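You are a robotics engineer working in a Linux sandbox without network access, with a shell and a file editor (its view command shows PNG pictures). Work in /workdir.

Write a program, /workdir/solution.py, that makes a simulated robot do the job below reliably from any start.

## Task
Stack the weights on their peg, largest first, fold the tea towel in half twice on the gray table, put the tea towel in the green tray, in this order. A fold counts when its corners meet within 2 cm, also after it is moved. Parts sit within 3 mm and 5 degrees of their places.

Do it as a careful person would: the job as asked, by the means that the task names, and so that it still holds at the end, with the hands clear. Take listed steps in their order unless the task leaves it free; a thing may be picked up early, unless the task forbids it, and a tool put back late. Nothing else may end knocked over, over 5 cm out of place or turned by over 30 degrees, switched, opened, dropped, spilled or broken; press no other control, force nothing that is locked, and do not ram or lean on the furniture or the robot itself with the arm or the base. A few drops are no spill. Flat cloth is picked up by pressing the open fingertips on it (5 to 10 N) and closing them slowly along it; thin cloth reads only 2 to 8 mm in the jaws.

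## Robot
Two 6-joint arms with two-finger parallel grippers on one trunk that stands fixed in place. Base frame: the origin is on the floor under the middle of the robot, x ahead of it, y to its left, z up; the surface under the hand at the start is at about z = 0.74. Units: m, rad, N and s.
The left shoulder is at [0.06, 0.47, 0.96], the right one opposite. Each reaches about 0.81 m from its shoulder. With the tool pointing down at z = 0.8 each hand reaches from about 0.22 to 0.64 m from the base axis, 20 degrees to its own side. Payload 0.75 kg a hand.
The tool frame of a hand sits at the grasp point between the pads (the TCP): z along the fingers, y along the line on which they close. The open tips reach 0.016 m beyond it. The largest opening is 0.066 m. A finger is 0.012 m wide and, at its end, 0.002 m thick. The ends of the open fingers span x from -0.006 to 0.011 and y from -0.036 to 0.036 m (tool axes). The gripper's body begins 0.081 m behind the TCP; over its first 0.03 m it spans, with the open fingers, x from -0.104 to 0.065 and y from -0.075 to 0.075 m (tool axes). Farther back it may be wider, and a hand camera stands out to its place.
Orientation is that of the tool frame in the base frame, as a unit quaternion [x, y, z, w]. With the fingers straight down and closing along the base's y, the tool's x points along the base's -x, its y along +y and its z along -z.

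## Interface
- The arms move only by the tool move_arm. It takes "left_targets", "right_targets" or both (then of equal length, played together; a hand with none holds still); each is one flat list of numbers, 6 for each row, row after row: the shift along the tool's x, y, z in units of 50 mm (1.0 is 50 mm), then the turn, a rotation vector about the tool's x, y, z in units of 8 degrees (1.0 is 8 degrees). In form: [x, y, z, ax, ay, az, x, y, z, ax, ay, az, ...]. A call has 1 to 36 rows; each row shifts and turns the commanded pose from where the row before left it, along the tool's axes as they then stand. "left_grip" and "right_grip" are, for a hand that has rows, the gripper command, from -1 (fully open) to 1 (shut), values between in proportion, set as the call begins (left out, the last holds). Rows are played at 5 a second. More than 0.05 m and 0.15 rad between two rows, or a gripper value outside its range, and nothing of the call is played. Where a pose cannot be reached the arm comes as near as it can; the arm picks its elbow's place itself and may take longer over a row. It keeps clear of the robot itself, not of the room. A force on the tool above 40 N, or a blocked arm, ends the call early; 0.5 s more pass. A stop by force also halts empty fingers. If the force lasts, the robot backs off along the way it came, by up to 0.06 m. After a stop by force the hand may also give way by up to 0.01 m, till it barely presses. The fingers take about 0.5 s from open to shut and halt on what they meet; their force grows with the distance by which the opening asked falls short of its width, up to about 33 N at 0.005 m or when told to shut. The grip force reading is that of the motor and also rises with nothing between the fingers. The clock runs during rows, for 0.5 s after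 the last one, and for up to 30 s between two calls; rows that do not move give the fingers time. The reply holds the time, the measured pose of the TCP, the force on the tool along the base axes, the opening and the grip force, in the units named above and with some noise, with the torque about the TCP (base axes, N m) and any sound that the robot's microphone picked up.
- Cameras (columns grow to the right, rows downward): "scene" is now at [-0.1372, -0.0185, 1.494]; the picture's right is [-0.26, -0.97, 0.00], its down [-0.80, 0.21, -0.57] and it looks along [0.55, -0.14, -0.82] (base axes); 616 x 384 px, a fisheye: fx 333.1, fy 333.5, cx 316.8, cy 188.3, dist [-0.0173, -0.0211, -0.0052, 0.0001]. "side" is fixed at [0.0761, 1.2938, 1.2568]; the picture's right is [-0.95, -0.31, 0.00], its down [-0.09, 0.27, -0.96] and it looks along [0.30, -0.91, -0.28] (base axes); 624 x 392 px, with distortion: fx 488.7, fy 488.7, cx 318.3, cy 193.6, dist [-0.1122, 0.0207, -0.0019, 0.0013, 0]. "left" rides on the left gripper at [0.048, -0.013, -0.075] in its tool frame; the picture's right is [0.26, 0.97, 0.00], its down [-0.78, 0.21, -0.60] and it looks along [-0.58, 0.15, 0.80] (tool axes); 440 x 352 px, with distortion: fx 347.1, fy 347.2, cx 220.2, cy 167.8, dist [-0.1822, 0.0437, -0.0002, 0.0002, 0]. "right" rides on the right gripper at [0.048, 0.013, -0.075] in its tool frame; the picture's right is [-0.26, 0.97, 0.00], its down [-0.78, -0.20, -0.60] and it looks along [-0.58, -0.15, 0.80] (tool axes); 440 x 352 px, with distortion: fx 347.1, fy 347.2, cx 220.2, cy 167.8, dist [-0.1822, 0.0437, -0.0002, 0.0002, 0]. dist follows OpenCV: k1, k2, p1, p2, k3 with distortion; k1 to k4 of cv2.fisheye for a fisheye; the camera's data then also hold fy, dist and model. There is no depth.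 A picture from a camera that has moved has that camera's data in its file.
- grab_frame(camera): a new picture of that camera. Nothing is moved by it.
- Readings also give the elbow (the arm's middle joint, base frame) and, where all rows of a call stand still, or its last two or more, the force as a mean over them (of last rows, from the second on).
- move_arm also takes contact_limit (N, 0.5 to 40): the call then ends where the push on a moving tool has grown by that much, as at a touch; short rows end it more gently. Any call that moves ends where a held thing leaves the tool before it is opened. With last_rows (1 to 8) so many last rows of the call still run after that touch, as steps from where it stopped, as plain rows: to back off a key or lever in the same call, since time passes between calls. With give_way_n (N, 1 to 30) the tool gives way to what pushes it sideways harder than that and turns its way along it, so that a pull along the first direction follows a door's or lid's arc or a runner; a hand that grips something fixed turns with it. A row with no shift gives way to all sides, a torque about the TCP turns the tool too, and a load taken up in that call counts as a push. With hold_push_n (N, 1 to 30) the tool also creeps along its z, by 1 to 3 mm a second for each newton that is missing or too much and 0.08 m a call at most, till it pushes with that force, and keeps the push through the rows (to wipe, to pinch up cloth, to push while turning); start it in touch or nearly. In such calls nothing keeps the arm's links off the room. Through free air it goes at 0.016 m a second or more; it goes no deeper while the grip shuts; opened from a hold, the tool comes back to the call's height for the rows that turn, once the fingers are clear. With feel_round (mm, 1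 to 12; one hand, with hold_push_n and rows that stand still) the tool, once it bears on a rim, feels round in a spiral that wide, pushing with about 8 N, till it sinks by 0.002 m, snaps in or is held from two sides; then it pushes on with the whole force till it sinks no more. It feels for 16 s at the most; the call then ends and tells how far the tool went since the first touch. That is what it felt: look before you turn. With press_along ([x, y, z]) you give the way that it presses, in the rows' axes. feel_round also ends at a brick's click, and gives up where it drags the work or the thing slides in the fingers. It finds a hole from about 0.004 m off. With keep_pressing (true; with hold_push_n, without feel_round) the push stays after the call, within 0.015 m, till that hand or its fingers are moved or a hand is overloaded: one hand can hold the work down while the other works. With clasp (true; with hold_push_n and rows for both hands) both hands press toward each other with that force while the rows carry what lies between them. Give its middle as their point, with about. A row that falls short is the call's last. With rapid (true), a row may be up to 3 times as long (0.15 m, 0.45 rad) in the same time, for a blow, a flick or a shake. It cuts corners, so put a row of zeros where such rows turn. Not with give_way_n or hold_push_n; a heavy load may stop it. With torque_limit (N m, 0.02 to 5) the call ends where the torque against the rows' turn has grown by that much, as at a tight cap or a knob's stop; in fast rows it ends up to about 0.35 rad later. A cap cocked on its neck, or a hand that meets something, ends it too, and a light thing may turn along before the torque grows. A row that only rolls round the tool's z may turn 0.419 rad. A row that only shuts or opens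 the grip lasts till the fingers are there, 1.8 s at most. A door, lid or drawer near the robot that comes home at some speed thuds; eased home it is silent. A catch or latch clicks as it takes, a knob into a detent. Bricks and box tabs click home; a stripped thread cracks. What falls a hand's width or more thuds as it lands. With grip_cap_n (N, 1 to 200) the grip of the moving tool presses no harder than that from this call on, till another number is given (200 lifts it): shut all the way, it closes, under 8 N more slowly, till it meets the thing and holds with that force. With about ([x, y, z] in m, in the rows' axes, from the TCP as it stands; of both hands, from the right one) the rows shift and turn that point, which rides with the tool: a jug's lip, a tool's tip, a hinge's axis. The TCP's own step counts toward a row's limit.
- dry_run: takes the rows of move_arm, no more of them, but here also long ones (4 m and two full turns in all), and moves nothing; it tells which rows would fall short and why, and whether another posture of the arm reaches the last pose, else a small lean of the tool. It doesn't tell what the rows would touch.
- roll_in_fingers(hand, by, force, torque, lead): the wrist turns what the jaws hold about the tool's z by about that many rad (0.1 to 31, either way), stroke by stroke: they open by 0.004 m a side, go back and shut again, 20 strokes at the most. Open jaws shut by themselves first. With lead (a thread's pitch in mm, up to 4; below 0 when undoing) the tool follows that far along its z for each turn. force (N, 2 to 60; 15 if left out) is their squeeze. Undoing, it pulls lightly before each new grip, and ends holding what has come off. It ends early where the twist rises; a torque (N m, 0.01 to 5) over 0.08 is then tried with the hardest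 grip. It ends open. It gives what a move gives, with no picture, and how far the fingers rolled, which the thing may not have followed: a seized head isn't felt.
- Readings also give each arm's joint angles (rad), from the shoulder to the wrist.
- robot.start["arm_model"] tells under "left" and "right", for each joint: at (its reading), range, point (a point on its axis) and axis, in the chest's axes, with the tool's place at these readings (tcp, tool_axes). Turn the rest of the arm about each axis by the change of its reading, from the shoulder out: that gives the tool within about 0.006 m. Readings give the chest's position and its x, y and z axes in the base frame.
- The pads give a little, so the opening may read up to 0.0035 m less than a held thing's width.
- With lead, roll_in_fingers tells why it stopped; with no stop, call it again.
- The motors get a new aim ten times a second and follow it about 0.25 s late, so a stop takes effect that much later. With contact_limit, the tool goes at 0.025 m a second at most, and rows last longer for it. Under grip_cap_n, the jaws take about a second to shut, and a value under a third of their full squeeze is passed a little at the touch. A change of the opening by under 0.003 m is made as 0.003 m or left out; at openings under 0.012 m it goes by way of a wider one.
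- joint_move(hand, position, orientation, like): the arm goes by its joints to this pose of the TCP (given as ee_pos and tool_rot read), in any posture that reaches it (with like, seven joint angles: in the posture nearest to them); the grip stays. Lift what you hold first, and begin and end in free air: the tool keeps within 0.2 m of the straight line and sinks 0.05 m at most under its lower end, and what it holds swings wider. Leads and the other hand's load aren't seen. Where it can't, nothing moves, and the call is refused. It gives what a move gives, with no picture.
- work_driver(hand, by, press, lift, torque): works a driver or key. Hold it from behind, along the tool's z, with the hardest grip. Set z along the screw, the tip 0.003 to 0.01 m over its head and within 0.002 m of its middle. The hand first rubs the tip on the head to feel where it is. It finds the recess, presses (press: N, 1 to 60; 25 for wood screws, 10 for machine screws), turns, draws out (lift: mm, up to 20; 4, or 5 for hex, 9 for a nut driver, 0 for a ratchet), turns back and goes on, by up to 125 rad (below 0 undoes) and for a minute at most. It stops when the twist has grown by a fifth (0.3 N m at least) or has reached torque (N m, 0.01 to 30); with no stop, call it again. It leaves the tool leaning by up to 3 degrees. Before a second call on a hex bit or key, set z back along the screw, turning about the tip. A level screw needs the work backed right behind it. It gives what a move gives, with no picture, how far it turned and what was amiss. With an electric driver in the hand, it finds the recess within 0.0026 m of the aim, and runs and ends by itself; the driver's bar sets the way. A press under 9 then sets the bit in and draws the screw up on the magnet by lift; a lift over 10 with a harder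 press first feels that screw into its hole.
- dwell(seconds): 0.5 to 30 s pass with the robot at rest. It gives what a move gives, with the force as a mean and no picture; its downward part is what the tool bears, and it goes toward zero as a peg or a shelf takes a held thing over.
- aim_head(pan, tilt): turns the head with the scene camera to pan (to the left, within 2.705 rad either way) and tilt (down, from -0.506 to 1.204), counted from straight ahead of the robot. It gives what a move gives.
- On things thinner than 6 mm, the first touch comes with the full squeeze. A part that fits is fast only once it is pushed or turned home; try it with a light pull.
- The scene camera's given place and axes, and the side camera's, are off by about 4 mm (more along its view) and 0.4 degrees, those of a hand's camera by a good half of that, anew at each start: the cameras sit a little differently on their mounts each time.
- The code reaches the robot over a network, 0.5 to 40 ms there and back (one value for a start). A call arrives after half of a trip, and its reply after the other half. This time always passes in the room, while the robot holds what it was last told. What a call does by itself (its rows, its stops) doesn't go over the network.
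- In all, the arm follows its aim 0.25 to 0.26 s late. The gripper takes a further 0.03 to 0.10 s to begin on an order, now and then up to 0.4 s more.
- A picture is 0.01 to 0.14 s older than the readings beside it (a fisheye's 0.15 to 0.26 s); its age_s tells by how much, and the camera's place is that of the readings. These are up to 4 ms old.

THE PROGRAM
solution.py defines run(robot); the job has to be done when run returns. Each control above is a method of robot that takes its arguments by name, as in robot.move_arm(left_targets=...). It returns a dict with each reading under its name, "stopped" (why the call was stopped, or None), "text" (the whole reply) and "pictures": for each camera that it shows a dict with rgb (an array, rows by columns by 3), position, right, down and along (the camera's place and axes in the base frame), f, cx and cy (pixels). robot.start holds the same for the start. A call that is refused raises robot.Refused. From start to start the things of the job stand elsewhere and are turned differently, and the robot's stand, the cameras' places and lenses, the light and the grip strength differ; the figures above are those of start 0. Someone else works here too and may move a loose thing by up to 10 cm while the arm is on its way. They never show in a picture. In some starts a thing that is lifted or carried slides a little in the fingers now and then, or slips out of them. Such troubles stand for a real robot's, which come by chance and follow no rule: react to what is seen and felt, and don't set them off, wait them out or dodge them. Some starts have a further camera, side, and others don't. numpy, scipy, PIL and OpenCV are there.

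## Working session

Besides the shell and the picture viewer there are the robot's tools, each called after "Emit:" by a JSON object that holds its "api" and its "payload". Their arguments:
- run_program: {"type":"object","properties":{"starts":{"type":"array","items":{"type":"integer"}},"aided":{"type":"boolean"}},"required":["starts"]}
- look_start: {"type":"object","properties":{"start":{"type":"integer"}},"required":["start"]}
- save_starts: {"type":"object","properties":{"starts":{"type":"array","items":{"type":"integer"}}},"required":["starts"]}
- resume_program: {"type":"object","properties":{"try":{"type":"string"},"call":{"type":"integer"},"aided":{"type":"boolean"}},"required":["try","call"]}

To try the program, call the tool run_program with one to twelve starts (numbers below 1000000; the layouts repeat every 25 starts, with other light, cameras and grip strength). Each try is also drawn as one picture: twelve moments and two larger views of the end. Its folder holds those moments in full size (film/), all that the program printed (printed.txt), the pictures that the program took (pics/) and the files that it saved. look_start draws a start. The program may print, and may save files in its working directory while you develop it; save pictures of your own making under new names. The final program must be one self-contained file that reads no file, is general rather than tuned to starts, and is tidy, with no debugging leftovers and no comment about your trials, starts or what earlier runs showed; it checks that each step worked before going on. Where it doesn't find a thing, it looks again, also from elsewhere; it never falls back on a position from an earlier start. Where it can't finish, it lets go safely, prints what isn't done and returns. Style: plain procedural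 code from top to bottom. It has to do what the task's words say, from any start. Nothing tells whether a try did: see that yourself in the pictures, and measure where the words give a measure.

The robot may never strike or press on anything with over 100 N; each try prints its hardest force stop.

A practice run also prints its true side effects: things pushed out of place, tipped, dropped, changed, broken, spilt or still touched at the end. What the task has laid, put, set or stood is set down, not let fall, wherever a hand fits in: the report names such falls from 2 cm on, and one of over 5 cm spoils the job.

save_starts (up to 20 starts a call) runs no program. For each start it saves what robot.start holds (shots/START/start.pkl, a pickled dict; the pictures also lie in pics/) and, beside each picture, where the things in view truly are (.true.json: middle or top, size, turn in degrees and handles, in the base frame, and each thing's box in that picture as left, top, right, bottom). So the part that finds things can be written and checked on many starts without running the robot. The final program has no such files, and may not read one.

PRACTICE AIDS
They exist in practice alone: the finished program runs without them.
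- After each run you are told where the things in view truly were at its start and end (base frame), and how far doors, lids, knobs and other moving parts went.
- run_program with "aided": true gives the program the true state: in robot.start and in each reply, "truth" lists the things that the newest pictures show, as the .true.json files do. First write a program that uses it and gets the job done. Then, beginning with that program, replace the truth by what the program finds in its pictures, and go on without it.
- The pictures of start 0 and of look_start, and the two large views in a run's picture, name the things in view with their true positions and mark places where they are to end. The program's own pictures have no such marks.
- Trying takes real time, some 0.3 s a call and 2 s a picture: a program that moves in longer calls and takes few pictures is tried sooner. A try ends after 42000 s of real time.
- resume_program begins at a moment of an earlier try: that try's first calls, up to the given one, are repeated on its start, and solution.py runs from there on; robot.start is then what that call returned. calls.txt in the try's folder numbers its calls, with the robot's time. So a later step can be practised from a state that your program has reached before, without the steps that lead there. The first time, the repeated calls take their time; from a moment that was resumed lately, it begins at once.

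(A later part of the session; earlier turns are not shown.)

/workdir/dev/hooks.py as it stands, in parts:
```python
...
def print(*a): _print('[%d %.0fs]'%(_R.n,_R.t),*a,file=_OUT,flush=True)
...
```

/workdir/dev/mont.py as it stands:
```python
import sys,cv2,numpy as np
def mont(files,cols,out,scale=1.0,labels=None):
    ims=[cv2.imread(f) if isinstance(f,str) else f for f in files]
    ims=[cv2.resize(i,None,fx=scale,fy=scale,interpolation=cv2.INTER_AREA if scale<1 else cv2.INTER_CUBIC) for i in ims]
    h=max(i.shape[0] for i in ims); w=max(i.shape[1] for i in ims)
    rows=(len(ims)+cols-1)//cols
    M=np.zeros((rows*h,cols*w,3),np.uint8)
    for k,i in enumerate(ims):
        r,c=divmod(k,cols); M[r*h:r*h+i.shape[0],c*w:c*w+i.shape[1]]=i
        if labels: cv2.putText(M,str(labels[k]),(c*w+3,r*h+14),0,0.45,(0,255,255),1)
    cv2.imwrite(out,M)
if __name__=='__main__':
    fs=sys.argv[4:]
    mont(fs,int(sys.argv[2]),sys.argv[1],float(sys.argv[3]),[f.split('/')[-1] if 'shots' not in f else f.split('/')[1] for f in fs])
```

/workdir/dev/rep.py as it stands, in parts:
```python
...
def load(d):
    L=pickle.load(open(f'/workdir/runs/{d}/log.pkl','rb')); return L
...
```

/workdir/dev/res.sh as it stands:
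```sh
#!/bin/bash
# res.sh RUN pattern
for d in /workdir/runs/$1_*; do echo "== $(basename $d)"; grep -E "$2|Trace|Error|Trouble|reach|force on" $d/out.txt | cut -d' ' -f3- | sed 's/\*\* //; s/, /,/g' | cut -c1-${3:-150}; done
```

Emit:
{"api": "run_program", "payload": {"starts": [0,2,5,7,8,9,10,13,15,24], "aided": true}}

```text
start 0: the program ran to its end; ended at 81 s after 82 calls; force stops 3, the hardest at 54 N; side effects: tea towel is still touched; picture: runs/019_start0/film.png
truly, at the start (base frame, m): peg stand middle [0.592, 0.283, 0.795], turned -162.0 degrees; blue pattern weight middle [0.38, 0.424, 0.756], turned 70.0 degrees; orange pattern weight middle [0.428, 0.293, 0.756], turned 91.0 degrees; purple pattern weight middle [0.285, 0.287, 0.754], turned -162.0 degrees; yellow pattern weight middle [0.531, 0.411, 0.756], turned -64.0 degrees; red pattern weight middle [0.619, 0.416, 0.747], turned -62.0 degrees; tea towel middle [0.482, -0.017, 0.741], its own corners [[0.321, 0.213, 0.741], [0.322, -0.23, 0.741], [0.637, -0.24, 0.742], [0.637, 0.203, 0.741]], 100% lying open; gray table top [0.632, -0.18, 0.74], turned 90.0 degrees; linen tray top [0.487, -0.432, 0.744], turned -101.0 degrees; weights board middle [0.442, 0.338, 0.744], turned 91.0 degrees
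truly, at the end (base frame, m): peg stand middle [0.592, 0.283, 0.795], turned -162.0 degrees; blue pattern weight middle [0.38, 0.424, 0.756], turned 70.0 degrees; orange pattern weight middle [0.428, 0.293, 0.756], turned 91.0 degrees; purple pattern weight middle [0.285, 0.287, 0.754], turned -162.0 degrees; yellow pattern weight middle [0.531, 0.411, 0.756], turned -64.0 degrees; red pattern weight middle [0.619, 0.416, 0.747], turned -62.0 degrees; tea towel middle [0.343, -0.071, 0.746], its own corners [[0.264, 0.042, 0.741], [0.273, 0.035, 0.747], [0.282, 0.029, 0.749], [0.27, 0.031, 0.741]], 26% lying open; gray table top [0.632, -0.18, 0.74], turned 90.0 degrees; linen tray top [0.487, -0.432, 0.744], turned -101.0 degrees; weights board middle [0.442, 0.338, 0.744], turned 91.0 degrees; green tray middle [0.487, -0.432, 0.755], turned -101.0 degrees
Traceback (most recent call last):
  File "solution.py", line 772, in run
    try: _run(_R)
         ~~~~^^^^
  File "solution.py", line 743, in run
    transfer(robot,arms,out,z,kind)
    ~~~~~~~~^^^^^^^^^^^^^^^^^^^^^^^
  File "solution.py", line 723, in transfer
    if Rr['width']<.0006: raise Trouble('missed 3')
                          ^^^^^^^^^^^^^^^^^^^^^^^^^
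<run_path>.Trouble: missed 3

start 2: the program ran to its end; ended at 87 s after 88 calls; force stops 0; side effects: tea towel is still touched; picture: runs/019_start2/film.png
truly, at the start (base frame, m): peg stand middle [0.672, 0.369, 0.793], turned 82.0 degrees; blue pattern weight middle [0.34, 0.391, 0.753], turned 134.0 degrees; orange pattern weight middle [0.497, 0.255, 0.756], turned -150.0 degrees; purple pattern weight middle [0.423, 0.314, 0.756], turned -87.0 degrees; yellow pattern weight middle [0.49, 0.383, 0.756], turned 88.0 degrees; red pattern weight middle [0.546, 0.4, 0.756], turned 56.0 degrees; tea towel middle [0.557, -0.019, 0.741], its own corners [[0.396, 0.211, 0.741], [0.397, -0.232, 0.741], [0.712, -0.242, 0.742], [0.712, 0.201, 0.741]], 100% lying open; gray table top [0.682, -0.18, 0.74], turned 90.0 degrees; linen tray top [0.644, -0.425, 0.744], turned -99.0 degrees; weights board middle [0.503, 0.338, 0.744], turned 88.0 degrees
truly, at the end (base frame, m): peg stand middle [0.672, 0.369, 0.793], turned 82.0 degrees; blue pattern weight middle [0.34, 0.391, 0.753], turned 134.0 degrees; orange pattern weight middle [0.497, 0.255, 0.756], turned -150.0 degrees; purple pattern weight middle [0.423, 0.314, 0.756], turned -87.0 degrees; yellow pattern weight middle [0.49, 0.383, 0.756], turned 88.0 degrees; red pattern weight middle [0.546, 0.4, 0.756], turned 56.0 degrees; tea towel middle [0.395, -0.128, 0.746], its own corners [[0.323, 0.008, 0.741], [0.348, -0.02, 0.746], [0.392, -0.236, 0.748], [0.343, 0.022, 0.741]], 32% lying open; gray table top [0.682, -0.18, 0.74], turned 90.0 degrees; linen tray top [0.644, -0.425, 0.744], turned -99.0 degrees; green tray middle [0.644, -0.425, 0.755], turned -99.0 degrees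; weights board middle [0.503, 0.338, 0.744], turned 88.0 degrees
Traceback (most recent call last):
  File "solution.py", line 772, in run
    try: _run(_R)
         ~~~~^^^^
  File "solution.py", line 743, in run
    transfer(robot,arms,out,z,kind)
    ~~~~~~~~^^^^^^^^^^^^^^^^^^^^^^^
  File "solution.py", line 723, in transfer
    if Rr['width']<.0006: raise Trouble('missed 3')
                          ^^^^^^^^^^^^^^^^^^^^^^^^^
<run_path>.Trouble: missed 3

start 5: the program ran to its end; ended at 102 s after 104 calls; force stops 1, the hardest at 50 N; side effects: none; picture: runs/019_start5/film.png
truly, at the start (base frame, m): peg stand middle [0.636, 0.272, 0.795], turned -80.0 degrees; blue pattern weight middle [0.335, 0.278, 0.753], turned -98.0 degrees; orange pattern weight middle [0.522, 0.19, 0.754], turned 65.0 degrees; purple pattern weight middle [0.47, 0.297, 0.756], turned 167.0 degrees; yellow pattern weight middle [0.568, 0.359, 0.756], turned -22.0 degrees; red pattern weight middle [0.376, 0.19, 0.752], turned -35.0 degrees; tea towel middle [0.521, -0.053, 0.741], its own corners [[0.359, 0.177, 0.741], [0.361, -0.267, 0.741], [0.677, -0.276, 0.742], [0.675, 0.167, 0.741]], 100% lying open; gray table top [0.682, -0.23, 0.74], turned 90.0 degrees; linen tray top [0.599, -0.489, 0.744], turned -84.0 degrees
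truly, at the end (base frame, m): peg stand middle [0.636, 0.272, 0.795], turned -80.0 degrees; blue pattern weight middle [0.335, 0.278, 0.753], turned -98.0 degrees; orange pattern weight middle [0.522, 0.19, 0.754], turned 65.0 degrees; purple pattern weight middle [0.47, 0.297, 0.756], turned 167.0 degrees; yellow pattern weight middle [0.568, 0.359, 0.756], turned -22.0 degrees; red pattern weight middle [0.376, 0.19, 0.752], turned -35.0 degrees; tea towel middle [0.595, -0.496, 0.75], its own corners [[0.52, -0.371, 0.745], [0.527, -0.399, 0.75], [0.533, -0.405, 0.751], [0.532, -0.375, 0.745]], 28% lying open; gray table top [0.682, -0.23, 0.74], turned 90.0 degrees; linen tray top [0.599, -0.489, 0.744], turned -84.0 degrees; green tray middle [0.599, -0.489, 0.755], turned -84.0 degrees; weights board middle [0.502, 0.295, 0.744], turned 90.0 degrees

start 7: the program ran to its end; ended at 105 s after 111 calls; force stops 1, the hardest at 42 N; side effects: linen tray was pushed out of place; picture: runs/019_start7/film.png
truly, at the start (base frame, m): peg stand middle [0.614, 0.397, 0.793], turned 98.0 degrees; blue pattern weight middle [0.425, 0.473, 0.756], turned -80.0 degrees; orange pattern weight middle [0.384, 0.398, 0.756], turned 10.0 degrees; purple pattern weight middle [0.352, 0.486, 0.756], turned -63.0 degrees; yellow pattern weight middle [0.485, 0.329, 0.752], turned 12.0 degrees; red pattern weight middle [0.546, 0.526, 0.756], turned 92.0 degrees; tea towel middle [0.471, 0.097, 0.741], its own corners [[0.309, 0.327, 0.741], [0.311, -0.116, 0.741], [0.627, -0.126, 0.742], [0.625, 0.318, 0.741]], 100% lying open; gray table top [0.632, -0.08, 0.74], turned 90.0 degrees; linen tray top [0.494, -0.308, 0.744], turned -109.0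 degrees; weights board middle [0.446, 0.438, 0.744], turned 92.0 degrees
truly, at the end (base frame, m): peg stand middle [0.614, 0.397, 0.793], turned 99.0 degrees; blue pattern weight middle [0.425, 0.473, 0.756], turned -80.0 degrees; orange pattern weight middle [0.384, 0.398, 0.756], turned 10.0 degrees; purple pattern weight middle [0.352, 0.486, 0.756], turned -63.0 degrees; yellow pattern weight middle [0.485, 0.329, 0.752], turned 10.0 degrees; red pattern weight middle [0.546, 0.526, 0.756], turned 92.0 degrees; tea towel middle [0.359, -0.203, 0.745], its own corners [[0.267, -0.087, 0.741], [0.298, -0.105, 0.747], [0.319, -0.322, 0.752], [0.284, -0.062, 0.741]], 33% lying open; gray table top [0.632, -0.08, 0.74], turned 90.0 degrees; linen tray top [0.547, -0.617, 0.744], turned -178.0 degrees; weights board middle [0.446, 0.438, 0.744], turned 92.0 degrees; green tray middle [0.547, -0.617, 0.755], turned -178.0 degrees

start 8: the program ran to its end; ended at 85 s after 85 calls; force stops 1, the hardest at 40 N; side effects: none; picture: runs/019_start8/film.png
truly, at the start (base frame, m): peg stand middle [0.597, 0.278, 0.792], turned -97.0 degrees; blue pattern weight middle [0.297, 0.421, 0.755], turned 11.0 degrees; orange pattern weight middle [0.418, 0.283, 0.753], turned -77.0 degrees; purple pattern weight middle [0.289, 0.319, 0.753], turned -33.0 degrees; yellow pattern weight middle [0.443, 0.368, 0.756], turned 48.0 degrees; red pattern weight middle [0.541, 0.384, 0.756], turned -114.0 degrees; tea towel middle [0.471, 0.047, 0.741], its own corners [[0.309, 0.277, 0.741], [0.311, -0.167, 0.741], [0.627, -0.176, 0.742], [0.625, 0.267, 0.741]], 100% lying open; gray table top [0.632, -0.13, 0.74], turned 90.0 degrees; linen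 tray top [0.594, -0.374, 0.744], turned -68.0 degrees; weights board middle [0.452, 0.395, 0.744], turned 90.0 degrees
truly, at the end (base frame, m): peg stand middle [0.588, 0.279, 0.792], turned -127.0 degrees; blue pattern weight middle [0.297, 0.421, 0.755], turned 11.0 degrees; orange pattern weight middle [0.418, 0.282, 0.752], turned -76.0 degrees; purple pattern weight middle [0.289, 0.319, 0.753], turned -33.0 degrees; yellow pattern weight middle [0.443, 0.368, 0.756], turned 48.0 degrees; red pattern weight middle [0.541, 0.384, 0.756], turned -114.0 degrees; tea towel middle [0.352, -0.098, 0.747], its own corners [[0.277, 0.025, 0.741], [0.297, 0.012, 0.747], [0.351, -0.202, 0.761], [0.294, 0.043, 0.741]], 31% lying open; gray table top [0.632, -0.13, 0.74], turned 90.0 degrees; linen tray top [0.594, -0.374, 0.744], turned -68.0 degrees; green tray middle [0.594, -0.374, 0.755], turned -68.0 degrees; weights board middle [0.452, 0.395, 0.744], turned 90.0 degrees
Traceback (most recent call last):
  File "solution.py", line 772, in run
    try: _run(_R)
         ~~~~^^^^
  File "solution.py", line 743, in run
    transfer(robot,arms,out,z,kind)
    ~~~~~~~~^^^^^^^^^^^^^^^^^^^^^^^
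  File "solution.py", line 723, in transfer
    if Rr['width']<.0006: raise Trouble('missed 3')
                          ^^^^^^^^^^^^^^^^^^^^^^^^^
<run_path>.Trouble: missed 3

start 9: the program ran to its end; ended at 105 s after 104 calls; force stops 0; side effects: none; picture: runs/019_start9/film.png
truly, at the start (base frame, m): peg stand middle [0.317, 0.406, 0.795], turned -172.0 degrees; blue pattern weight middle [0.456, 0.31, 0.756], turned -177.0 degrees; orange pattern weight middle [0.614, 0.393, 0.753], turned 12.0 degrees; purple pattern weight middle [0.338, 0.278, 0.756], turned -174.0 degrees; yellow pattern weight middle [0.613, 0.316, 0.753], turned -90.0 degrees; red pattern weight middle [0.427, 0.252, 0.756], turned -97.0 degrees; tea towel middle [0.479, -0.013, 0.741], its own corners [[0.314, 0.214, 0.741], [0.323, -0.229, 0.741], [0.638, -0.233, 0.742], [0.63, 0.209, 0.741]], 100% lying open; gray table top [0.632, -0.18, 0.74], turned 90.0 degrees; linen tray top [0.591, -0.407, 0.744], turned -66.0 degrees; weights board middle [0.452, 0.345, 0.744], turned 90.0 degrees
truly, at the end (base frame, m): peg stand middle [0.317, 0.406, 0.795], turned -172.0 degrees; blue pattern weight middle [0.456, 0.31, 0.756], turned -177.0 degrees; orange pattern weight middle [0.614, 0.393, 0.753], turned 12.0 degrees; purple pattern weight middle [0.338, 0.278, 0.756], turned -174.0 degrees; yellow pattern weight middle [0.613, 0.316, 0.753], turned -90.0 degrees; red pattern weight middle [0.427, 0.252, 0.756], turned -97.0 degrees; tea towel middle [0.575, -0.372, 0.761], its own corners [[0.501, -0.26, 0.742], [0.574, -0.23, 0.75], [0.51, -0.314, 0.767], [0.529, -0.309, 0.768]], 23% lying open; gray table top [0.632, -0.18, 0.74], turned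 90.0 degrees; green tray middle [0.591, -0.407, 0.755], turned -66.0 degrees; weights board middle [0.452, 0.345, 0.744], turned 90.0 degrees

start 10: the program ran to its end; ended at 99 s after 108 calls; force stops 1, the hardest at 42 N; side effects: none; picture: runs/019_start10/film.png
truly, at the start (base frame, m): peg stand middle [0.617, 0.24, 0.792], turned -57.0 degrees; blue pattern weight middle [0.453, 0.34, 0.756], turned 21.0 degrees; orange pattern weight middle [0.442, 0.24, 0.754], turned 91.0 degrees; purple pattern weight middle [0.294, 0.302, 0.754], turned 67.0 degrees; yellow pattern weight middle [0.615, 0.379, 0.752], turned -8.0 degrees; red pattern weight middle [0.538, 0.448, 0.753], turned -175.0 degrees; tea towel middle [0.471, -0.003, 0.741], its own corners [[0.309, 0.227, 0.741], [0.311, -0.217, 0.741], [0.627, -0.226, 0.742], [0.625, 0.217, 0.741]], 100% lying open; gray table top [0.632, -0.18, 0.74], turned 90.0 degrees; linen tray top [0.613, -0.431, 0.744], turned -102.0 degrees
truly, at the end (base frame, m): peg stand middle [0.615, 0.238, 0.792], turned -58.0 degrees; blue pattern weight middle [0.453, 0.34, 0.756], turned 21.0 degrees; orange pattern weight middle [0.442, 0.24, 0.754], turned 91.0 degrees; purple pattern weight middle [0.294, 0.302, 0.754], turned 67.0 degrees; yellow pattern weight middle [0.615, 0.379, 0.752], turned -8.0 degrees; red pattern weight middle [0.538, 0.448, 0.753], turned -175.0 degrees; tea towel middle [0.613, -0.434, 0.749], its own corners [[0.547, -0.308, 0.745], [0.564, -0.315, 0.75], [0.571, -0.333, 0.752], [0.579, -0.311, 0.745]], 27% lying open; gray table top [0.632, -0.18, 0.74], turned 90.0 degrees; linen tray top [0.613, -0.431, 0.744], turned -102.0 degrees; green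 tray middle [0.613, -0.431, 0.755], turned -102.0 degrees; weights board middle [0.451, 0.343, 0.744], turned 92.0 degrees

start 13: the program ran to its end; ended at 80 s after 81 calls; force stops 0; side effects: none; picture: runs/019_start13/film.png
truly, at the start (base frame, m): peg stand middle [0.38, 0.297, 0.795], turned -177.0 degrees; blue pattern weight middle [0.484, 0.282, 0.756], turned -167.0 degrees; orange pattern weight middle [0.391, 0.135, 0.755], turned 71.0 degrees; purple pattern weight middle [0.299, 0.328, 0.756], turned 85.0 degrees; yellow pattern weight middle [0.292, 0.262, 0.756], turned -17.0 degrees; red pattern weight middle [0.565, 0.159, 0.754], turned -138.0 degrees; tea towel middle [0.421, -0.103, 0.741], its own corners [[0.259, 0.127, 0.741], [0.262, -0.316, 0.741], [0.577, -0.326, 0.742], [0.575, 0.118, 0.741]], 100% lying open; gray table top [0.582, -0.28, 0.74], turned 90.0 degrees; linen tray top [0.484, -0.544, 0.744], turned -67.0 degrees; weights board middle [0.413, 0.234, 0.744], turned 87.0 degrees
truly, at the end (base frame, m): peg stand middle [0.38, 0.297, 0.795], turned -177.0 degrees; blue pattern weight middle [0.484, 0.282, 0.756], turned -167.0 degrees; orange pattern weight middle [0.391, 0.135, 0.755], turned 71.0 degrees; purple pattern weight middle [0.299, 0.328, 0.756], turned 85.0 degrees; yellow pattern weight middle [0.292, 0.262, 0.756], turned -17.0 degrees; red pattern weight middle [0.565, 0.159, 0.754], turned -138.0 degrees; tea towel middle [0.35, -0.087, 0.746], its own corners [[0.276, 0.025, 0.742], [0.279, 0.02, 0.747], [0.285, 0.02, 0.753], [0.279, 0.013, 0.741]], 26% lying open; gray table top [0.582, -0.28, 0.74], turned 90.0 degrees; linen tray top [0.484, -0.544, 0.744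], turned -67.0 degrees; weights board middle [0.413, 0.234, 0.744], turned 87.0 degrees; green tray middle [0.484, -0.544, 0.755], turned -67.0 degrees
Traceback (most recent call last):
  File "solution.py", line 772, in run
    try: _run(_R)
         ~~~~^^^^
  File "solution.py", line 743, in run
    transfer(robot,arms,out,z,kind)
    ~~~~~~~~^^^^^^^^^^^^^^^^^^^^^^^
  File "solution.py", line 723, in transfer
    if Rr['width']<.0006: raise Trouble('missed 3')
                          ^^^^^^^^^^^^^^^^^^^^^^^^^
<run_path>.Trouble: missed 3

start 15: the program ran to its end; ended at 103 s after 106 calls; force stops 0; side effects: none; picture: runs/019_start15/film.png
truly, at the start (base frame, m): peg stand middle [0.54, 0.232, 0.793], turned 91.0 degrees; blue pattern weight middle [0.32, 0.391, 0.756], turned 89.0 degrees; orange pattern weight middle [0.369, 0.316, 0.756], turned 165.0 degrees; purple pattern weight middle [0.29, 0.321, 0.756], turned 108.0 degrees; yellow pattern weight middle [0.407, 0.428, 0.756], turned -141.0 degrees; red pattern weight middle [0.301, 0.257, 0.756], turned 171.0 degrees; tea towel middle [0.421, -0.003, 0.741], its own corners [[0.259, 0.227, 0.741], [0.261, -0.217, 0.741], [0.577, -0.226, 0.742], [0.575, 0.217, 0.741]], 100% lying open; gray table top [0.582, -0.18, 0.74], turned 90.0 degrees; linen tray top [0.437, -0.404, 0.744], turned -102.0 degrees; weights board middle [0.419, 0.344, 0.744], turned 89.0 degrees
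truly, at the end (base frame, m): peg stand middle [0.54, 0.23, 0.793], turned 91.0 degrees; blue pattern weight middle [0.32, 0.391, 0.756], turned 89.0 degrees; orange pattern weight middle [0.369, 0.316, 0.756], turned 165.0 degrees; purple pattern weight middle [0.29, 0.321, 0.756], turned 108.0 degrees; yellow pattern weight middle [0.407, 0.428, 0.756], turned -141.0 degrees; red pattern weight middle [0.301, 0.257, 0.756], turned 171.0 degrees; tea towel middle [0.45, -0.364, 0.763], its own corners [[0.507, -0.209, 0.741], [0.495, -0.224, 0.768], [0.367, -0.306, 0.745], [0.401, -0.304, 0.746]], 29% lying open; gray table top [0.582, -0.18, 0.74], turned 90.0 degrees; linen tray top [0.437, -0.404, 0.744], turned -102.0 degrees; green tray middle [0.437, -0.404, 0.755], turned -102.0 degrees; weights board middle [0.419, 0.344, 0.744], turned 89.0 degrees

start 24: the program ran to its end; ended at 111 s after 108 calls; force stops 0; side effects: none; picture: runs/019_start24/film.png
truly, at the start (base frame, m): peg stand middle [0.591, 0.307, 0.795], turned 87.0 degrees; blue pattern weight middle [0.301, 0.292, 0.756], turned 16.0 degrees; orange pattern weight middle [0.465, 0.177, 0.756], turned 170.0 degrees; purple pattern weight middle [0.366, 0.218, 0.756], turned 107.0 degrees; yellow pattern weight middle [0.292, 0.181, 0.755], turned -12.0 degrees; red pattern weight middle [0.578, 0.192, 0.756], turned 101.0 degrees; tea towel middle [0.466, -0.12, 0.741], its own corners [[0.305, 0.11, 0.741], [0.306, -0.333, 0.741], [0.622, -0.343, 0.742], [0.62, 0.1, 0.741]], 100% lying open; gray table top [0.632, -0.28, 0.74], turned 90.0 degrees; linen tray top [0.553, -0.553, 0.744], turned -90.0 degrees; weights board middle [0.447, 0.244, 0.744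], turned 89.0 degrees
truly, at the end (base frame, m): peg stand middle [0.591, 0.307, 0.795], turned 87.0 degrees; blue pattern weight middle [0.301, 0.292, 0.756], turned 16.0 degrees; orange pattern weight middle [0.465, 0.177, 0.756], turned 170.0 degrees; purple pattern weight middle [0.366, 0.218, 0.756], turned 107.0 degrees; yellow pattern weight middle [0.292, 0.181, 0.755], turned -12.0 degrees; red pattern weight middle [0.578, 0.192, 0.756], turned 101.0 degrees; tea towel middle [0.557, -0.544, 0.749], its own corners [[0.498, -0.422, 0.745], [0.506, -0.426, 0.75], [0.491, -0.429, 0.749], [0.51, -0.433, 0.745]], 27% lying open; gray table top [0.632, -0.28, 0.74], turned 90.0 degrees; linen tray top [0.553, -0.553, 0.744], turned -90.0 degrees; green tray middle [0.553, -0.553, 0.755], turned -90.0 degrees; weights board middle [0.447, 0.244, 0.744], turned 89.0 degrees
```

```bash
cd /workdir; dev/res.sh 019 '\*\* (fold1|gather|arch|in|shut|up|down|fold2|t-shut|t-up|tray|intray) ' 125
```

```text
== 019_start0
fold1 pairs [[-4,12,0],[-5,13,1]] e [5,440,-1] spread 453 at [283,11] 0.757 0.52 [65.9,65.9]
gather moved [[-3,-1,0],[18,-2,0],[18,-1,0],[-2,-2,0]] 0.76 0.49 [29.2]
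arch moved [[-3,-1,0],[5,-1,0],[4,-1,0],[-2,-2,0]] 0.758 0.51 [44.8]
   [call 38 stopped: stopped in row 3 (right hand): the force on the tool passed its limit at 50 N (the readings are from aft
in moved [[-3,-1,0],[5,-1,0],[4,-1,0],[-2,-2,0]] 0.758 0.51 [44.8]
   [call 41 stopped: stopped in row 4 (right hand): the force on the tool passed its limit at 46 N (the readings are from aft
   [call 42 stopped: stopped in row 3 (right hand): the force on the tool passed its limit at 54 N (the readings are from aft
shut moved [[-3,-1,0],[6,-3,2],[9,4,0],[-2,-2,0]] 0.76 0.5 [2.2]
up pairs [[-6,11,0],[-1,1,2]] e [-27,319,-232] spread 400 at [284,-128] 0.988 0.36 [2.2]
down pairs [[-6,12,0],[-2,11,-5]] e [-9,15,-30] spread 44 at [274,26] 0.788 0.27 [65.9,2.2]
fold2 pairs [[-7,12,0],[-10,7,-3]] e [-10,4,-7] spread 25 at [275,31] 0.784 0.27 [65.9,65.9]
   [call 69 right hand out of reach,approached as far as the arm can: row 6 (row 6: the arm can't take that pose from this po
   [call 72 right hand out of reach,approached as far as the arm can: row 2 (row 2: the arm can't take that pose from this po
   [call 75 right hand out of reach,approached as far as the arm can: row 2 (row 2: the arm can't take that pose from this po
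t-shut pairs [[-6,11,0],[-9,6,-2]] e [-10,4,-7] spread 24 at [274,32] 0.784 0.26 [0.0]
Traceback (most recent call last):
3
== 019_start10
fold1 pairs [[-13,12,0],[-6,12,1]] e [19,442,-1] spread 454 at [288,-23] 0.759 0.53 [65.5,66.1]
gather moved [[-2,-6,0],[22,-2,11],[14,-2,0],[-1,-6,0]] 0.76 0.48 [21.8]
arch moved [[-2,-6,0],[15,-5,1],[8,-3,0],[-1,-6,0]] 0.759 0.5 [45.4]
in moved [[-2,-6,0],[28,1,0],[35,7,0],[-1,-6,0]] 0.764 0.5 [45.4]
shut moved [[-2,-7,0],[25,-3,-1],[37,4,0],[-1,-6,0]] 0.766 0.5 [2.9]
up pairs [[-16,9,0],[-10,-2,-3]] e [-76,314,-216] spread 396 at [317,-130] 0.999 0.35 [2.5]
down pairs [[-16,10,0],[-38,8,3]] e [-50,67,-39] spread 114 at [304,-6] 0.781 0.27 [65.5,2.7]
fold2 pairs [[-16,10,0],[-17,9,0]] e [-10,10,-15] spread 36 at [283,23] 0.78 0.27 [65.5,66.1]
   [call 70 right hand out of reach,approached as far as the arm can: row 6 (row 6: the arm can't take that pose from this po
   [call 73 right hand out of reach,approached as far as the arm can: row 3 (row 3: the arm can't take that pose from this po
   [call 76 right hand out of reach,approached as far as the arm can: row 2 (row 2: the arm can't take that pose from this po
   [call 77 stopped: stopped in row 5 (right hand): the force on the tool passed its limit at 42 N (the readings are from aft
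t-shut pairs [[-15,9,0],[-15,10,1]] e [-9,10,-13] spread 33 at [283,22] 0.783 0.25 [3.2]
t-up pairs [[-23,11,2],[-12,-10,-20]] e [-11,-22,-19] spread 45 at [297,-101] 1.017 0.07 [65.5,2.9]
tray pairs [[-32,3,0],[-7,18,-2]] e [-5,15,-6] spread 35 at [559,-317] 0.773 0.27 [65.5,24.8]
intray [[-107,-90,1],[-103,-72,6],[-87,-61,8],[-110,-58,1]]
== 019_start13
fold1 pairs [[-3,13,0],[-3,12,1]] e [-2,442,-1] spread 455 at [282,-132] 0.756 0.52 [65.5,65.5]
gather moved [[-2,-4,0],[18,-1,5],[17,-1,0],[-2,-4,0]] 0.759 0.49 [29.6]
arch moved [[-2,-4,0],[5,-1,0],[5,-1,0],[-2,-4,0]] 0.758 0.51 [45.0]
in moved [[-2,-4,0],[6,0,-1],[15,1,0],[-2,-4,0]] 0.769 0.5 [45.0]
shut moved [[-2,-5,0],[3,-5,7],[15,2,0],[-2,-4,0]] 0.77 0.51 [9.9]
up pairs [[-4,11,0],[-16,-5,5]] e [-63,316,-229] spread 403 at [308,-141] 1.006 0.35 [9.9]
down pairs [[-4,12,0],[-35,55,33]] e [-18,44,-21] spread 86 at [286,-4] 0.785 0.26 [65.5,9.9]
fold2 pairs [[-3,12,1],[-6,0,-6]] e [-4,-1,-8] spread 15 at [280,18] 0.779 0.26 [65.5,65.8]
   [call 69 right hand out of reach,approached as far as the arm can: row 6 (row 6: the arm can't take that pose from this po
t-shut pairs [[-3,12,1],[-6,0,-6]] e [-4,-1,-8] spread 15 at [280,18] 0.779 0.26 [0.0]
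Traceback (most recent call last):
3
== 019_start15
fold1 pairs [[-5,9,16],[-1,14,1]] e [6,424,30] spread 437 at [287,32] 0.779 0.52 [65.8,65.8]
gather moved [[0,3,-3],[19,-4,0],[19,-3,0],[-2,-1,-1]] 0.776 0.49 [29.9]
arch moved [[0,3,-3],[11,-4,0],[12,-3,0],[-2,-1,-1]] 0.776 0.5 [45.0]
in moved [[0,3,-3],[13,-4,0],[23,-1,0],[-2,-1,-1]] 0.776 0.51 [45.2]
shut moved [[0,3,-3],[7,-6,5],[17,0,11],[-2,-1,-1]] 0.776 0.51 [3.1]
up pairs [[-7,12,0],[-7,-1,-2]] e [-18,299,-245] spread 392 at [291,-131] 1.001 0.34 [3.1]
down pairs [[-6,11,0],[-8,6,-3]] e [-16,15,-34] spread 48 at [289,11] 0.79 0.27 [65.8,3.1]
fold2 pairs [[-7,11,0],[-9,1,-1]] e [-13,1,-7] spread 23 at [288,18] 0.779 0.27 [65.8,65.8]
t-shut pairs [[-6,11,0],[-7,7,-1]] e [-12,5,-7] spread 24 at [287,-1] 0.782 0.24 [10.9]
t-up pairs [[23,49,-45],[18,-11,-73]] e [-10,-29,-16] spread 76 at [328,-117] 1.018 0.1 [65.8,10.4]
tray pairs [[106,95,-5],[128,82,23]] e [23,9,-13] spread 170 at [443,-264] 0.806 0.29 [65.8,25.0]
intray [[-205,28,-3],[-188,19,24],[-81,-89,1],[-90,-56,2]]
== 019_start2
fold1 pairs [[-4,15,0],[-7,13,1]] e [4,442,-1] spread 456 at [316,-44] 0.758 0.53 [65.9,65.9]
gather moved [[-1,-5,0],[19,-4,0],[19,-3,0],[0,-4,0]] 0.76 0.5 [28.8]
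arch moved [[-1,-5,0],[6,-3,0],[5,-3,0],[0,-4,0]] 0.758 0.51 [45.1]
in moved [[-1,-5,0],[17,1,-1],[28,4,0],[0,-4,0]] 0.76 0.5 [45.1]
shut moved [[-1,-5,0],[14,-1,-1],[22,2,0],[0,-4,0]] 0.759 0.51 [1.9]
up pairs [[-19,-15,0],[-70,44,180]] e [-43,358,-134] spread 410 at [343,-126] 0.989 0.37 [1.9]
down pairs [[-19,-15,0],[-68,207,-16]] e [-45,133,-15] spread 255 at [345,-30] 0.784 0.31 [65.9,1.9]
fold2 pairs [[-19,-15,0],[-59,213,-16]] e [-47,135,-13] spread 259 at [346,-31] 0.774 0.31 [65.9,65.9]
t-shut pairs [[-20,-14,0],[-44,216,-2]] e [-37,143,-6] spread 263 at [350,-57] 0.774 0.32 [0.0]
Traceback (most recent call last):
3
== 019_start24
fold1 pairs [[-2,14,0],[-2,14,2]] e [2,442,-1] spread 456 at [281,-146] 0.756 0.53 [66.0,66.0]
gather moved [[-3,-3,0],[13,-2,-1],[13,-1,0],[-2,-4,0]] 0.763 0.5 [37.7]
arch moved [[-3,-3,0],[9,-2,-1],[9,-2,0],[-2,-4,0]] 0.764 0.51 [45.0]
in moved [[-3,-3,0],[13,-1,-2],[32,5,0],[-2,-4,0]] 0.776 0.51 [45.0]
shut moved [[-4,-9,0],[3,-9,8],[14,-3,0],[-2,-7,0]] 0.772 0.51 [2.2]
up pairs [[-3,12,0],[-16,-1,3]] e [-51,310,-238] spread 400 at [302,-143] 1.007 0.33 [2.2]
down pairs [[-4,12,0],[-21,64,22]] e [-16,43,-31] spread 88 at [285,-7] 0.787 0.25 [66.0,2.2]
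fold2 pairs [[-4,12,0],[-5,84,-1]] e [-6,31,-7] spread 84 at [280,-1] 0.784 0.26 [66.0,65.5]
t-shut pairs [[-4,12,0],[-1,73,-6]] e [-4,31,-9] spread 74 at [281,-20] 0.781 0.25 [6.3]
t-up pairs [[-9,3,-10],[12,-12,-6]] e [1,-16,-8] spread 26 at [316,-130] 1.016 0.08 [66.0,5.7]
tray pairs [[-12,11,0],[15,3,1]] e [6,0,-5] spread 20 at [500,-430] 0.781 0.27 [66.0,25.5]
intray [[-131,-55,1],[-127,-47,6],[-124,-62,5],[-120,-43,1]]
== 019_start5
fold1 pairs [[-6,14,0],[-2,13,1]] e [12,442,-1] spread 455 at [317,-79] 0.757 0.52 [66.0,66.0]
gather moved [[-1,-3,0],[17,-1,1],[18,-2,0],[-2,-2,0]] 0.759 0.5 [30.0]
arch moved [[-1,-2,0],[-1,0,0],[-1,0,0],[-2,-2,0]] 0.756 0.52 [45.5]
   [call 37 stopped: stopped in row 4 (right hand): the force on the tool passed its limit at 50 N (the readings are from aft
in moved [[-1,-2,0],[-1,0,0],[-1,0,0],[-2,-2,0]] 0.756 0.52 [45.2]
shut moved [[-7,-14,0],[3,-6,7],[13,4,7],[-3,-6,0]] 0.762 0.5 [2.7]
up pairs [[-10,6,0],[-6,2,4]] e [-3,297,-245] spread 388 at [312,-111] 0.992 0.35 [2.5]
down pairs [[-10,7,0],[-5,10,1]] e [-9,22,-31] spread 46 at [315,26] 0.785 0.26 [66.0,2.5]
fold2 pairs [[-10,7,1],[-5,9,-2]] e [-8,8,-5] spread 23 at [314,34] 0.787 0.26 [66.0,66.0]
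t-shut pairs [[-10,7,0],[-5,10,-2]] e [-9,12,-6] spread 27 at [315,32] 0.788 0.26 [5.0]
   [call 80 right hand out of reach,approached as far as the arm can: row 4 (row 4: the arm can't take that pose from this po
t-up pairs [[-9,7,0],[-6,9,-1]] e [-12,17,-6] spread 32 at [317,21] 0.816 0.24 [66.0,3.5]
tray pairs [[-12,4,0],[-6,6,-1]] e [-4,29,-6] spread 37 at [538,-391] 0.781 0.28 [66.0,24.8]
intray [[-126,-66,1],[-97,-62,6],[-90,-57,7],[-120,-55,1]]
== 019_start7
fold1 pairs [[-2,13,0],[-3,14,1]] e [11,442,-1] spread 456 at [282,90] 0.756 0.53 [66.0,66.0]
gather moved [[-1,-5,0],[22,-3,0],[21,-1,0],[-2,-5,0]] 0.767 0.5 [29.1]
arch moved [[-1,-6,0],[15,-5,0],[12,-2,0],[-2,-5,0]] 0.767 0.51 [45.3]
   [call 38 stopped: stopped in row 5 (right hand): the force on the tool passed its limit at 42 N (the readings are from aft
in moved [[-1,-6,0],[15,-4,0],[16,-2,0],[-2,-5,0]] 0.768 0.51 [45.0]
shut moved [[-1,-6,0],[17,-3,-1],[37,6,0],[-2,-5,0]] 0.759 0.5 [1.9]
   [call 48 right hand out of reach,approached as far as the arm can: row 4 (row 4: the arm can't take that pose from this po
up pairs [[-4,9,0],[-1,12,45]] e [-9,436,-23] spread 446 at [288,82] 0.818 0.51 [1.9]
down pairs [[-17,-24,0],[-26,214,-5]] e [-27,138,-13] spread 259 at [291,-143] 0.787 0.31 [66.0,1.9]
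fold2 pairs [[-17,-24,0],[-17,215,-11]] e [-31,138,-12] spread 259 at [292,-143] 0.786 0.31 [66.0,66.0]
t-shut pairs [[-17,-25,0],[-21,217,-5]] e [-33,139,-9] spread 263 at [293,-144] 0.772 0.33 [2.8]
t-up pairs [[-17,-25,0],[-21,217,-5]] e [-33,139,-9] spread 263 at [293,-144] 0.772 0.33 [66.0,2.8]
tray pairs [[-17,-25,0],[-21,217,-5]] e [-33,139,-9] spread 263 at [293,-144] 0.772 0.33 [66.0,25.1]
intray [[-326,-191,-3],[-308,-159,3],[-92,-135,8],[-351,-174,-3]]
== 019_start8
fold1 pairs [[-1,15,0],[-2,14,1]] e [2,442,-1] spread 457 at [282,23] 0.76 0.53 [65.7,66.0]
gather moved [[-4,-4,0],[18,-2,1],[19,-2,0],[-3,-4,0]] 0.765 0.5 [29.4]
arch moved [[-4,-4,0],[11,-3,0],[11,-2,0],[-3,-4,0]] 0.769 0.5 [45.0]
   [call 39 stopped: stopped in row 5 (right hand): the force on the tool passed its limit at 40 N (the readings are from aft
in moved [[-4,-4,0],[11,-3,0],[11,-2,0],[-3,-4,0]] 0.769 0.5 [44.7]
shut moved [[-5,-6,0],[4,-6,2],[20,0,0],[-3,-4,0]] 0.76 0.51 [1.8]
up pairs [[-17,-18,0],[-36,50,175]] e [-41,373,-130] spread 418 at [308,-127] 0.986 0.38 [1.8]
down pairs [[-17,-18,0],[-59,210,-14]] e [-38,129,-16] spread 251 at [306,-31] 0.781 0.31 [65.7,1.8]
fold2 pairs [[-17,-18,0],[-54,214,-14]] e [-39,129,-13] spread 252 at [307,-31] 0.778 0.31 [65.7,66.0]
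   [call 73 right hand out of reach,approached as far as the arm can: row 9 (row 9: the arm can't take that pose from this po
t-shut pairs [[-17,-18,0],[-54,214,-14]] e [-39,129,-13] spread 252 at [307,-31] 0.778 0.31 [0.0]
Traceback (most recent call last):
3
== 019_start9
fold1 pairs [[-4,12,0],[-2,12,1]] e [14,443,-1] spread 455 at [285,-38] 0.755 0.53 [65.6,66.0]
gather moved [[0,-6,0],[19,-2,2],[20,-2,0],[-1,-5,0]] 0.764 0.49 [29.6]
arch moved [[0,-6,0],[6,-4,0],[4,-2,0],[-1,-6,0]] 0.758 0.52 [44.6]
in moved [[0,-6,0],[13,-1,-1],[27,3,0],[-1,-6,0]] 0.769 0.51 [44.6]
shut moved [[-3,-13,1],[10,-11,3],[34,3,0],[-1,-9,0]] 0.769 0.51 [3.4]
up pairs [[-6,7,1],[-37,6,24]] e [-41,316,-235] spread 403 at [303,-133] 1.004 0.34 [3.2]
down pairs [[-6,8,1],[-39,67,22]] e [-24,44,-34] spread 96 at [294,5] 0.79 0.25 [65.6,3.6]
fold2 pairs [[-6,7,1],[-2,64,2]] e [-5,16,-14] spread 64 at [284,18] 0.788 0.25 [65.6,66.0]
t-shut pairs [[-6,7,1],[-4,65,-7]] e [-6,16,-14] spread 65 at [283,0] 0.784 0.25 [3.6]
t-up pairs [[62,37,-38],[57,13,-43]] e [3,-21,-3] spread 82 at [369,-107] 1.011 0.1 [65.6,2.0]
tray pairs [[-28,49,-26],[64,84,-17]] e [-27,-12,-4] spread 107 at [528,-282] 0.795 0.23 [65.6,25.2]
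intray [[-171,-22,-2],[-169,56,6],[-118,-36,23],[-115,-17,24]]
```

```bash
cd /workdir; grep -h "out of reach" runs/019_start0/out.txt | head -1 | cut -c1-500; grep -h "out of reach" runs/019_start7/out.txt | head -1 | cut -c1-500; for s in 0 5 7 8 13 15; do grep -E "\] (shut  r|ready|in |sandwich)" runs/019_start$s/out.txt | head -4 | cut -c1-100; done; cd dev; python3 tags.py 019 0,2,8,9,13,15 'gather|arch|in|shut' right 4 0.7
```

```text
[69 74s]    [call 69 right hand out of reach, approached as far as the arm can: row 6 (row 6: the arm can't take that pose from this posture; short by 0.005 m and 0.035 rad)]
[48 59s]    [call 48 right hand out of reach, approached as far as the arm can: row 4 (row 4: the arm can't take that pose from this posture; short by 0.006 m and 0.035 rad)]
[31 43s] shut  r [ 342.7 -188.4    3.8] t0.2,-0.1 w29.2 F[ 1.5  0.4 11. ] |
[35 49s] ready r [ 336.  -206.7   20. ] t38.1,-12.1 w44.8 F[-1.9 -2.5  3. ] |
[38 50s] in r [ 339.  -204.3   19.8] t38.1,-11.5 w44.8 F[-1.5 -1.3  3.7] |
[46 58s] sandwich r [ 356.3 -182.8   11. ] t38.3,-12.4 w2.2 F[-0.2  1.9  8.1] |
[30 44s] shut  r [ 363.4 -279.3    3.8] t0.2,-0.0 w30.0 F[-2.   0.8 15. ] |
[34 50s] ready r [ 355.5 -295.2   20.7] t38.4,-11.6 w45.5 F[-3.2 -1.6  4.4] |
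[37 51s] in r [ 358.8 -291.4   20.5] t38.8,-10.3 w45.2 F[-2.9 -2.5  4.1] |
[44 57s] sandwich r [ 373.1 -271.4   10.6] t38.3,-12.0 w2.7 F[-2.4  1.8 12.7] |
[31 44s] shut  r [ 340.5 -113.4    2.9] t0.3,-0.1 w29.1 F[ 2.7  3.5 16.2] |
[35 50s] ready r [ 332.2 -129.3   19.7] t38.2,-12.5 w45.3 F[-1.7 -1.9  1.2] |
[38 52s] in r [ 337.3 -116.7   19.4] t38.1,-12.0 w45.0 F[-1.5 -3.3  6.3] |
[45 58s] sandwich r [ 351.5 -108.5   10. ] t37.9,-12.3 w1.9 F[-0.3 -0.8  2.6] |
[32 46s] shut  r [ 340.3 -180.5    0.7] t0.6,0.9 w29.4 F[ 0.6  0.4 10.3] |
[36 52s] ready r [ 336.5 -197.3   16.7] t37.8,-11.8 w45.0 F[-1.6 -0.9  2.8] |
[39 53s] in r [ 342.7 -184.8   15.7] t37.7,-11.2 w44.7 F[1.4 1.5 1.1] |
[46 58s] sandwich r [ 351.6 -180.5    4.7] t37.5,-12.0 w1.8 F[ 1.2  1.  -2. ] |
[32 44s] shut  r [ 345.5 -333.6    3. ] t0.6,0.0 w29.6 F[ 1.8  0.  12.5] |
[36 50s] ready r [ 343.3 -347.4   20.8] t38.4,-5.6 w45.0 F[-1.4 -0.6  2.5] |
[39 52s] in r [ 350.5 -309.4   20.7] t38.3,-5.3 w45.0 F[-1.8 -0.1  1.4] |
[46 58s] sandwich r [ 351.1 -324.    10.2] t38.3,-5.5 w9.9 F[-1.   0.6  1.3] |
[30 42s] shut  r [ 355.7 -161.9    1.5] t0.5,0.5 w29.9 F[2.  1.8 8.6] |
[34 48s] ready r [ 348.9 -177.9   19.1] t37.9,-12.4 w45.0 F[-1.8 -1.   6. ] |
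[37 50s] in r [ 367.9 -138.7   17.2] t37.6,-12.6 w45.2 F[-1.9 -2.3  1.9] |
[44 55s] sandwich r [ 366.5 -150.5   11.8] t38.2,-12.6 w3.1 F[-5.   2.6 15.5] |
24
```

View /workdir/view/a.png

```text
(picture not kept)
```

```bash
cd /workdir/dev; python3 - <<'EOF'
from rep import *
for d in sorted(glob.glob('/workdir/runs/019_*'))+['/workdir/runs/018_start5','/workdir/runs/018_start13']:
    L=load(d.split('/')[-1]); c=0
    for n,kw,r in L[1:]:
        if n=='note': continue
        c+=1
        if n=='move_arm' and ((r['stopped'] and 'force' in r['stopped']) or any('reach' in k for k in r)):
            print(d[-11:],c,'F' if r['stopped'] else 'R',r['right_joint angles'],r['right_ee_pos'])
EOF
```

```text
/019_start0 38 F [0.527, 0.445, 0.0, 2.457, 2.388, 0.593, -1.592] [0.3435, -0.2168, 0.7721]
/019_start0 41 F [0.541, 0.461, 0.0, 2.426, 2.381, 0.567, -1.564] [0.3479, -0.2107, 0.7684]
/019_start0 42 F [0.543, 0.461, 0.0, 2.414, 2.363, 0.55, -1.543] [0.3493, -0.2097, 0.7682]
/019_start0 69 R [0.81, 0.264, 0.0, 2.19, 0.555, 0.115, 0.389] [0.3523, -0.1455, 0.8364]
/019_start0 72 R [0.803, 0.265, 0.0, 2.206, 0.983, 0.084, -0.031] [0.3544, -0.1447, 0.8368]
/019_start0 75 R [0.796, 0.298, 0.0, 2.215, 1.524, 0.077, -0.571] [0.3552, -0.1464, 0.8246]
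019_start10 70 R [0.81, 0.244, 0.0, 2.234, 0.127, 0.04, 0.782] [0.3565, -0.1568, 0.8378]
019_start10 73 R [0.794, 0.265, 0.0, 2.26, 0.246, 0.003, 0.665] [0.3574, -0.1668, 0.8257]
019_start10 76 R [0.789, 0.305, 0.0, 2.278, 0.253, -0.012, 0.658] [0.3524, -0.1767, 0.8059]
019_start10 77 F [0.754, 0.426, 0.0, 2.327, -0.372, -0.243, 1.267] [0.3453, -0.1789, 0.7687]
019_start13 69 R [0.799, 0.232, 0.0, 2.244, 0.651, 0.098, 0.127] [0.3457, -0.1587, 0.8362]
/019_start5 37 F [0.178, 0.438, 0.0, 2.496, 1.948, 0.73, -1.539] [0.3549, -0.2912, 0.7773]
/019_start5 80 R [0.738, 0.38, 0.0, 2.162, 1.92, 0.117, -1.051] [0.3815, -0.1482, 0.8096]
/019_start7 38 F [0.813, 0.513, 0.0, 2.271, 2.477, 0.447, -1.543] [0.3174, -0.1201, 0.7666]
/019_start7 48 R [0.859, 0.356, 0.0, 2.157, 1.299, 0.129, -0.356] [0.3336, -0.1146, 0.8134]
/019_start8 39 F [0.583, 0.452, 0.0, 2.41, 2.379, 0.529, -1.602] [0.3426, -0.1999, 0.7699]
/019_start8 73 R [0.67, 0.183, 0.0, 2.309, 1.112, 0.098, -0.283] [0.3688, -0.2028, 0.8419]
/018_start5 65 F [0.463, 0.497, 0.0, 2.236, 1.773, 0.599, -1.091] [0.3696, -0.1926, 0.7772]
/018_start5 67 F [0.489, 0.517, 0.0, 2.215, 1.778, 0.581, -1.082] [0.3685, -0.184, 0.7725]
/018_start5 68 F [0.497, 0.524, 0.0, 2.204, 1.792, 0.579, -1.089] [0.371, -0.1796, 0.7723]
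018_start13 65 F [0.557, 0.534, 0.0, 2.145, 1.662, 0.483, -1.031] [0.3714, -0.1676, 0.765]
```

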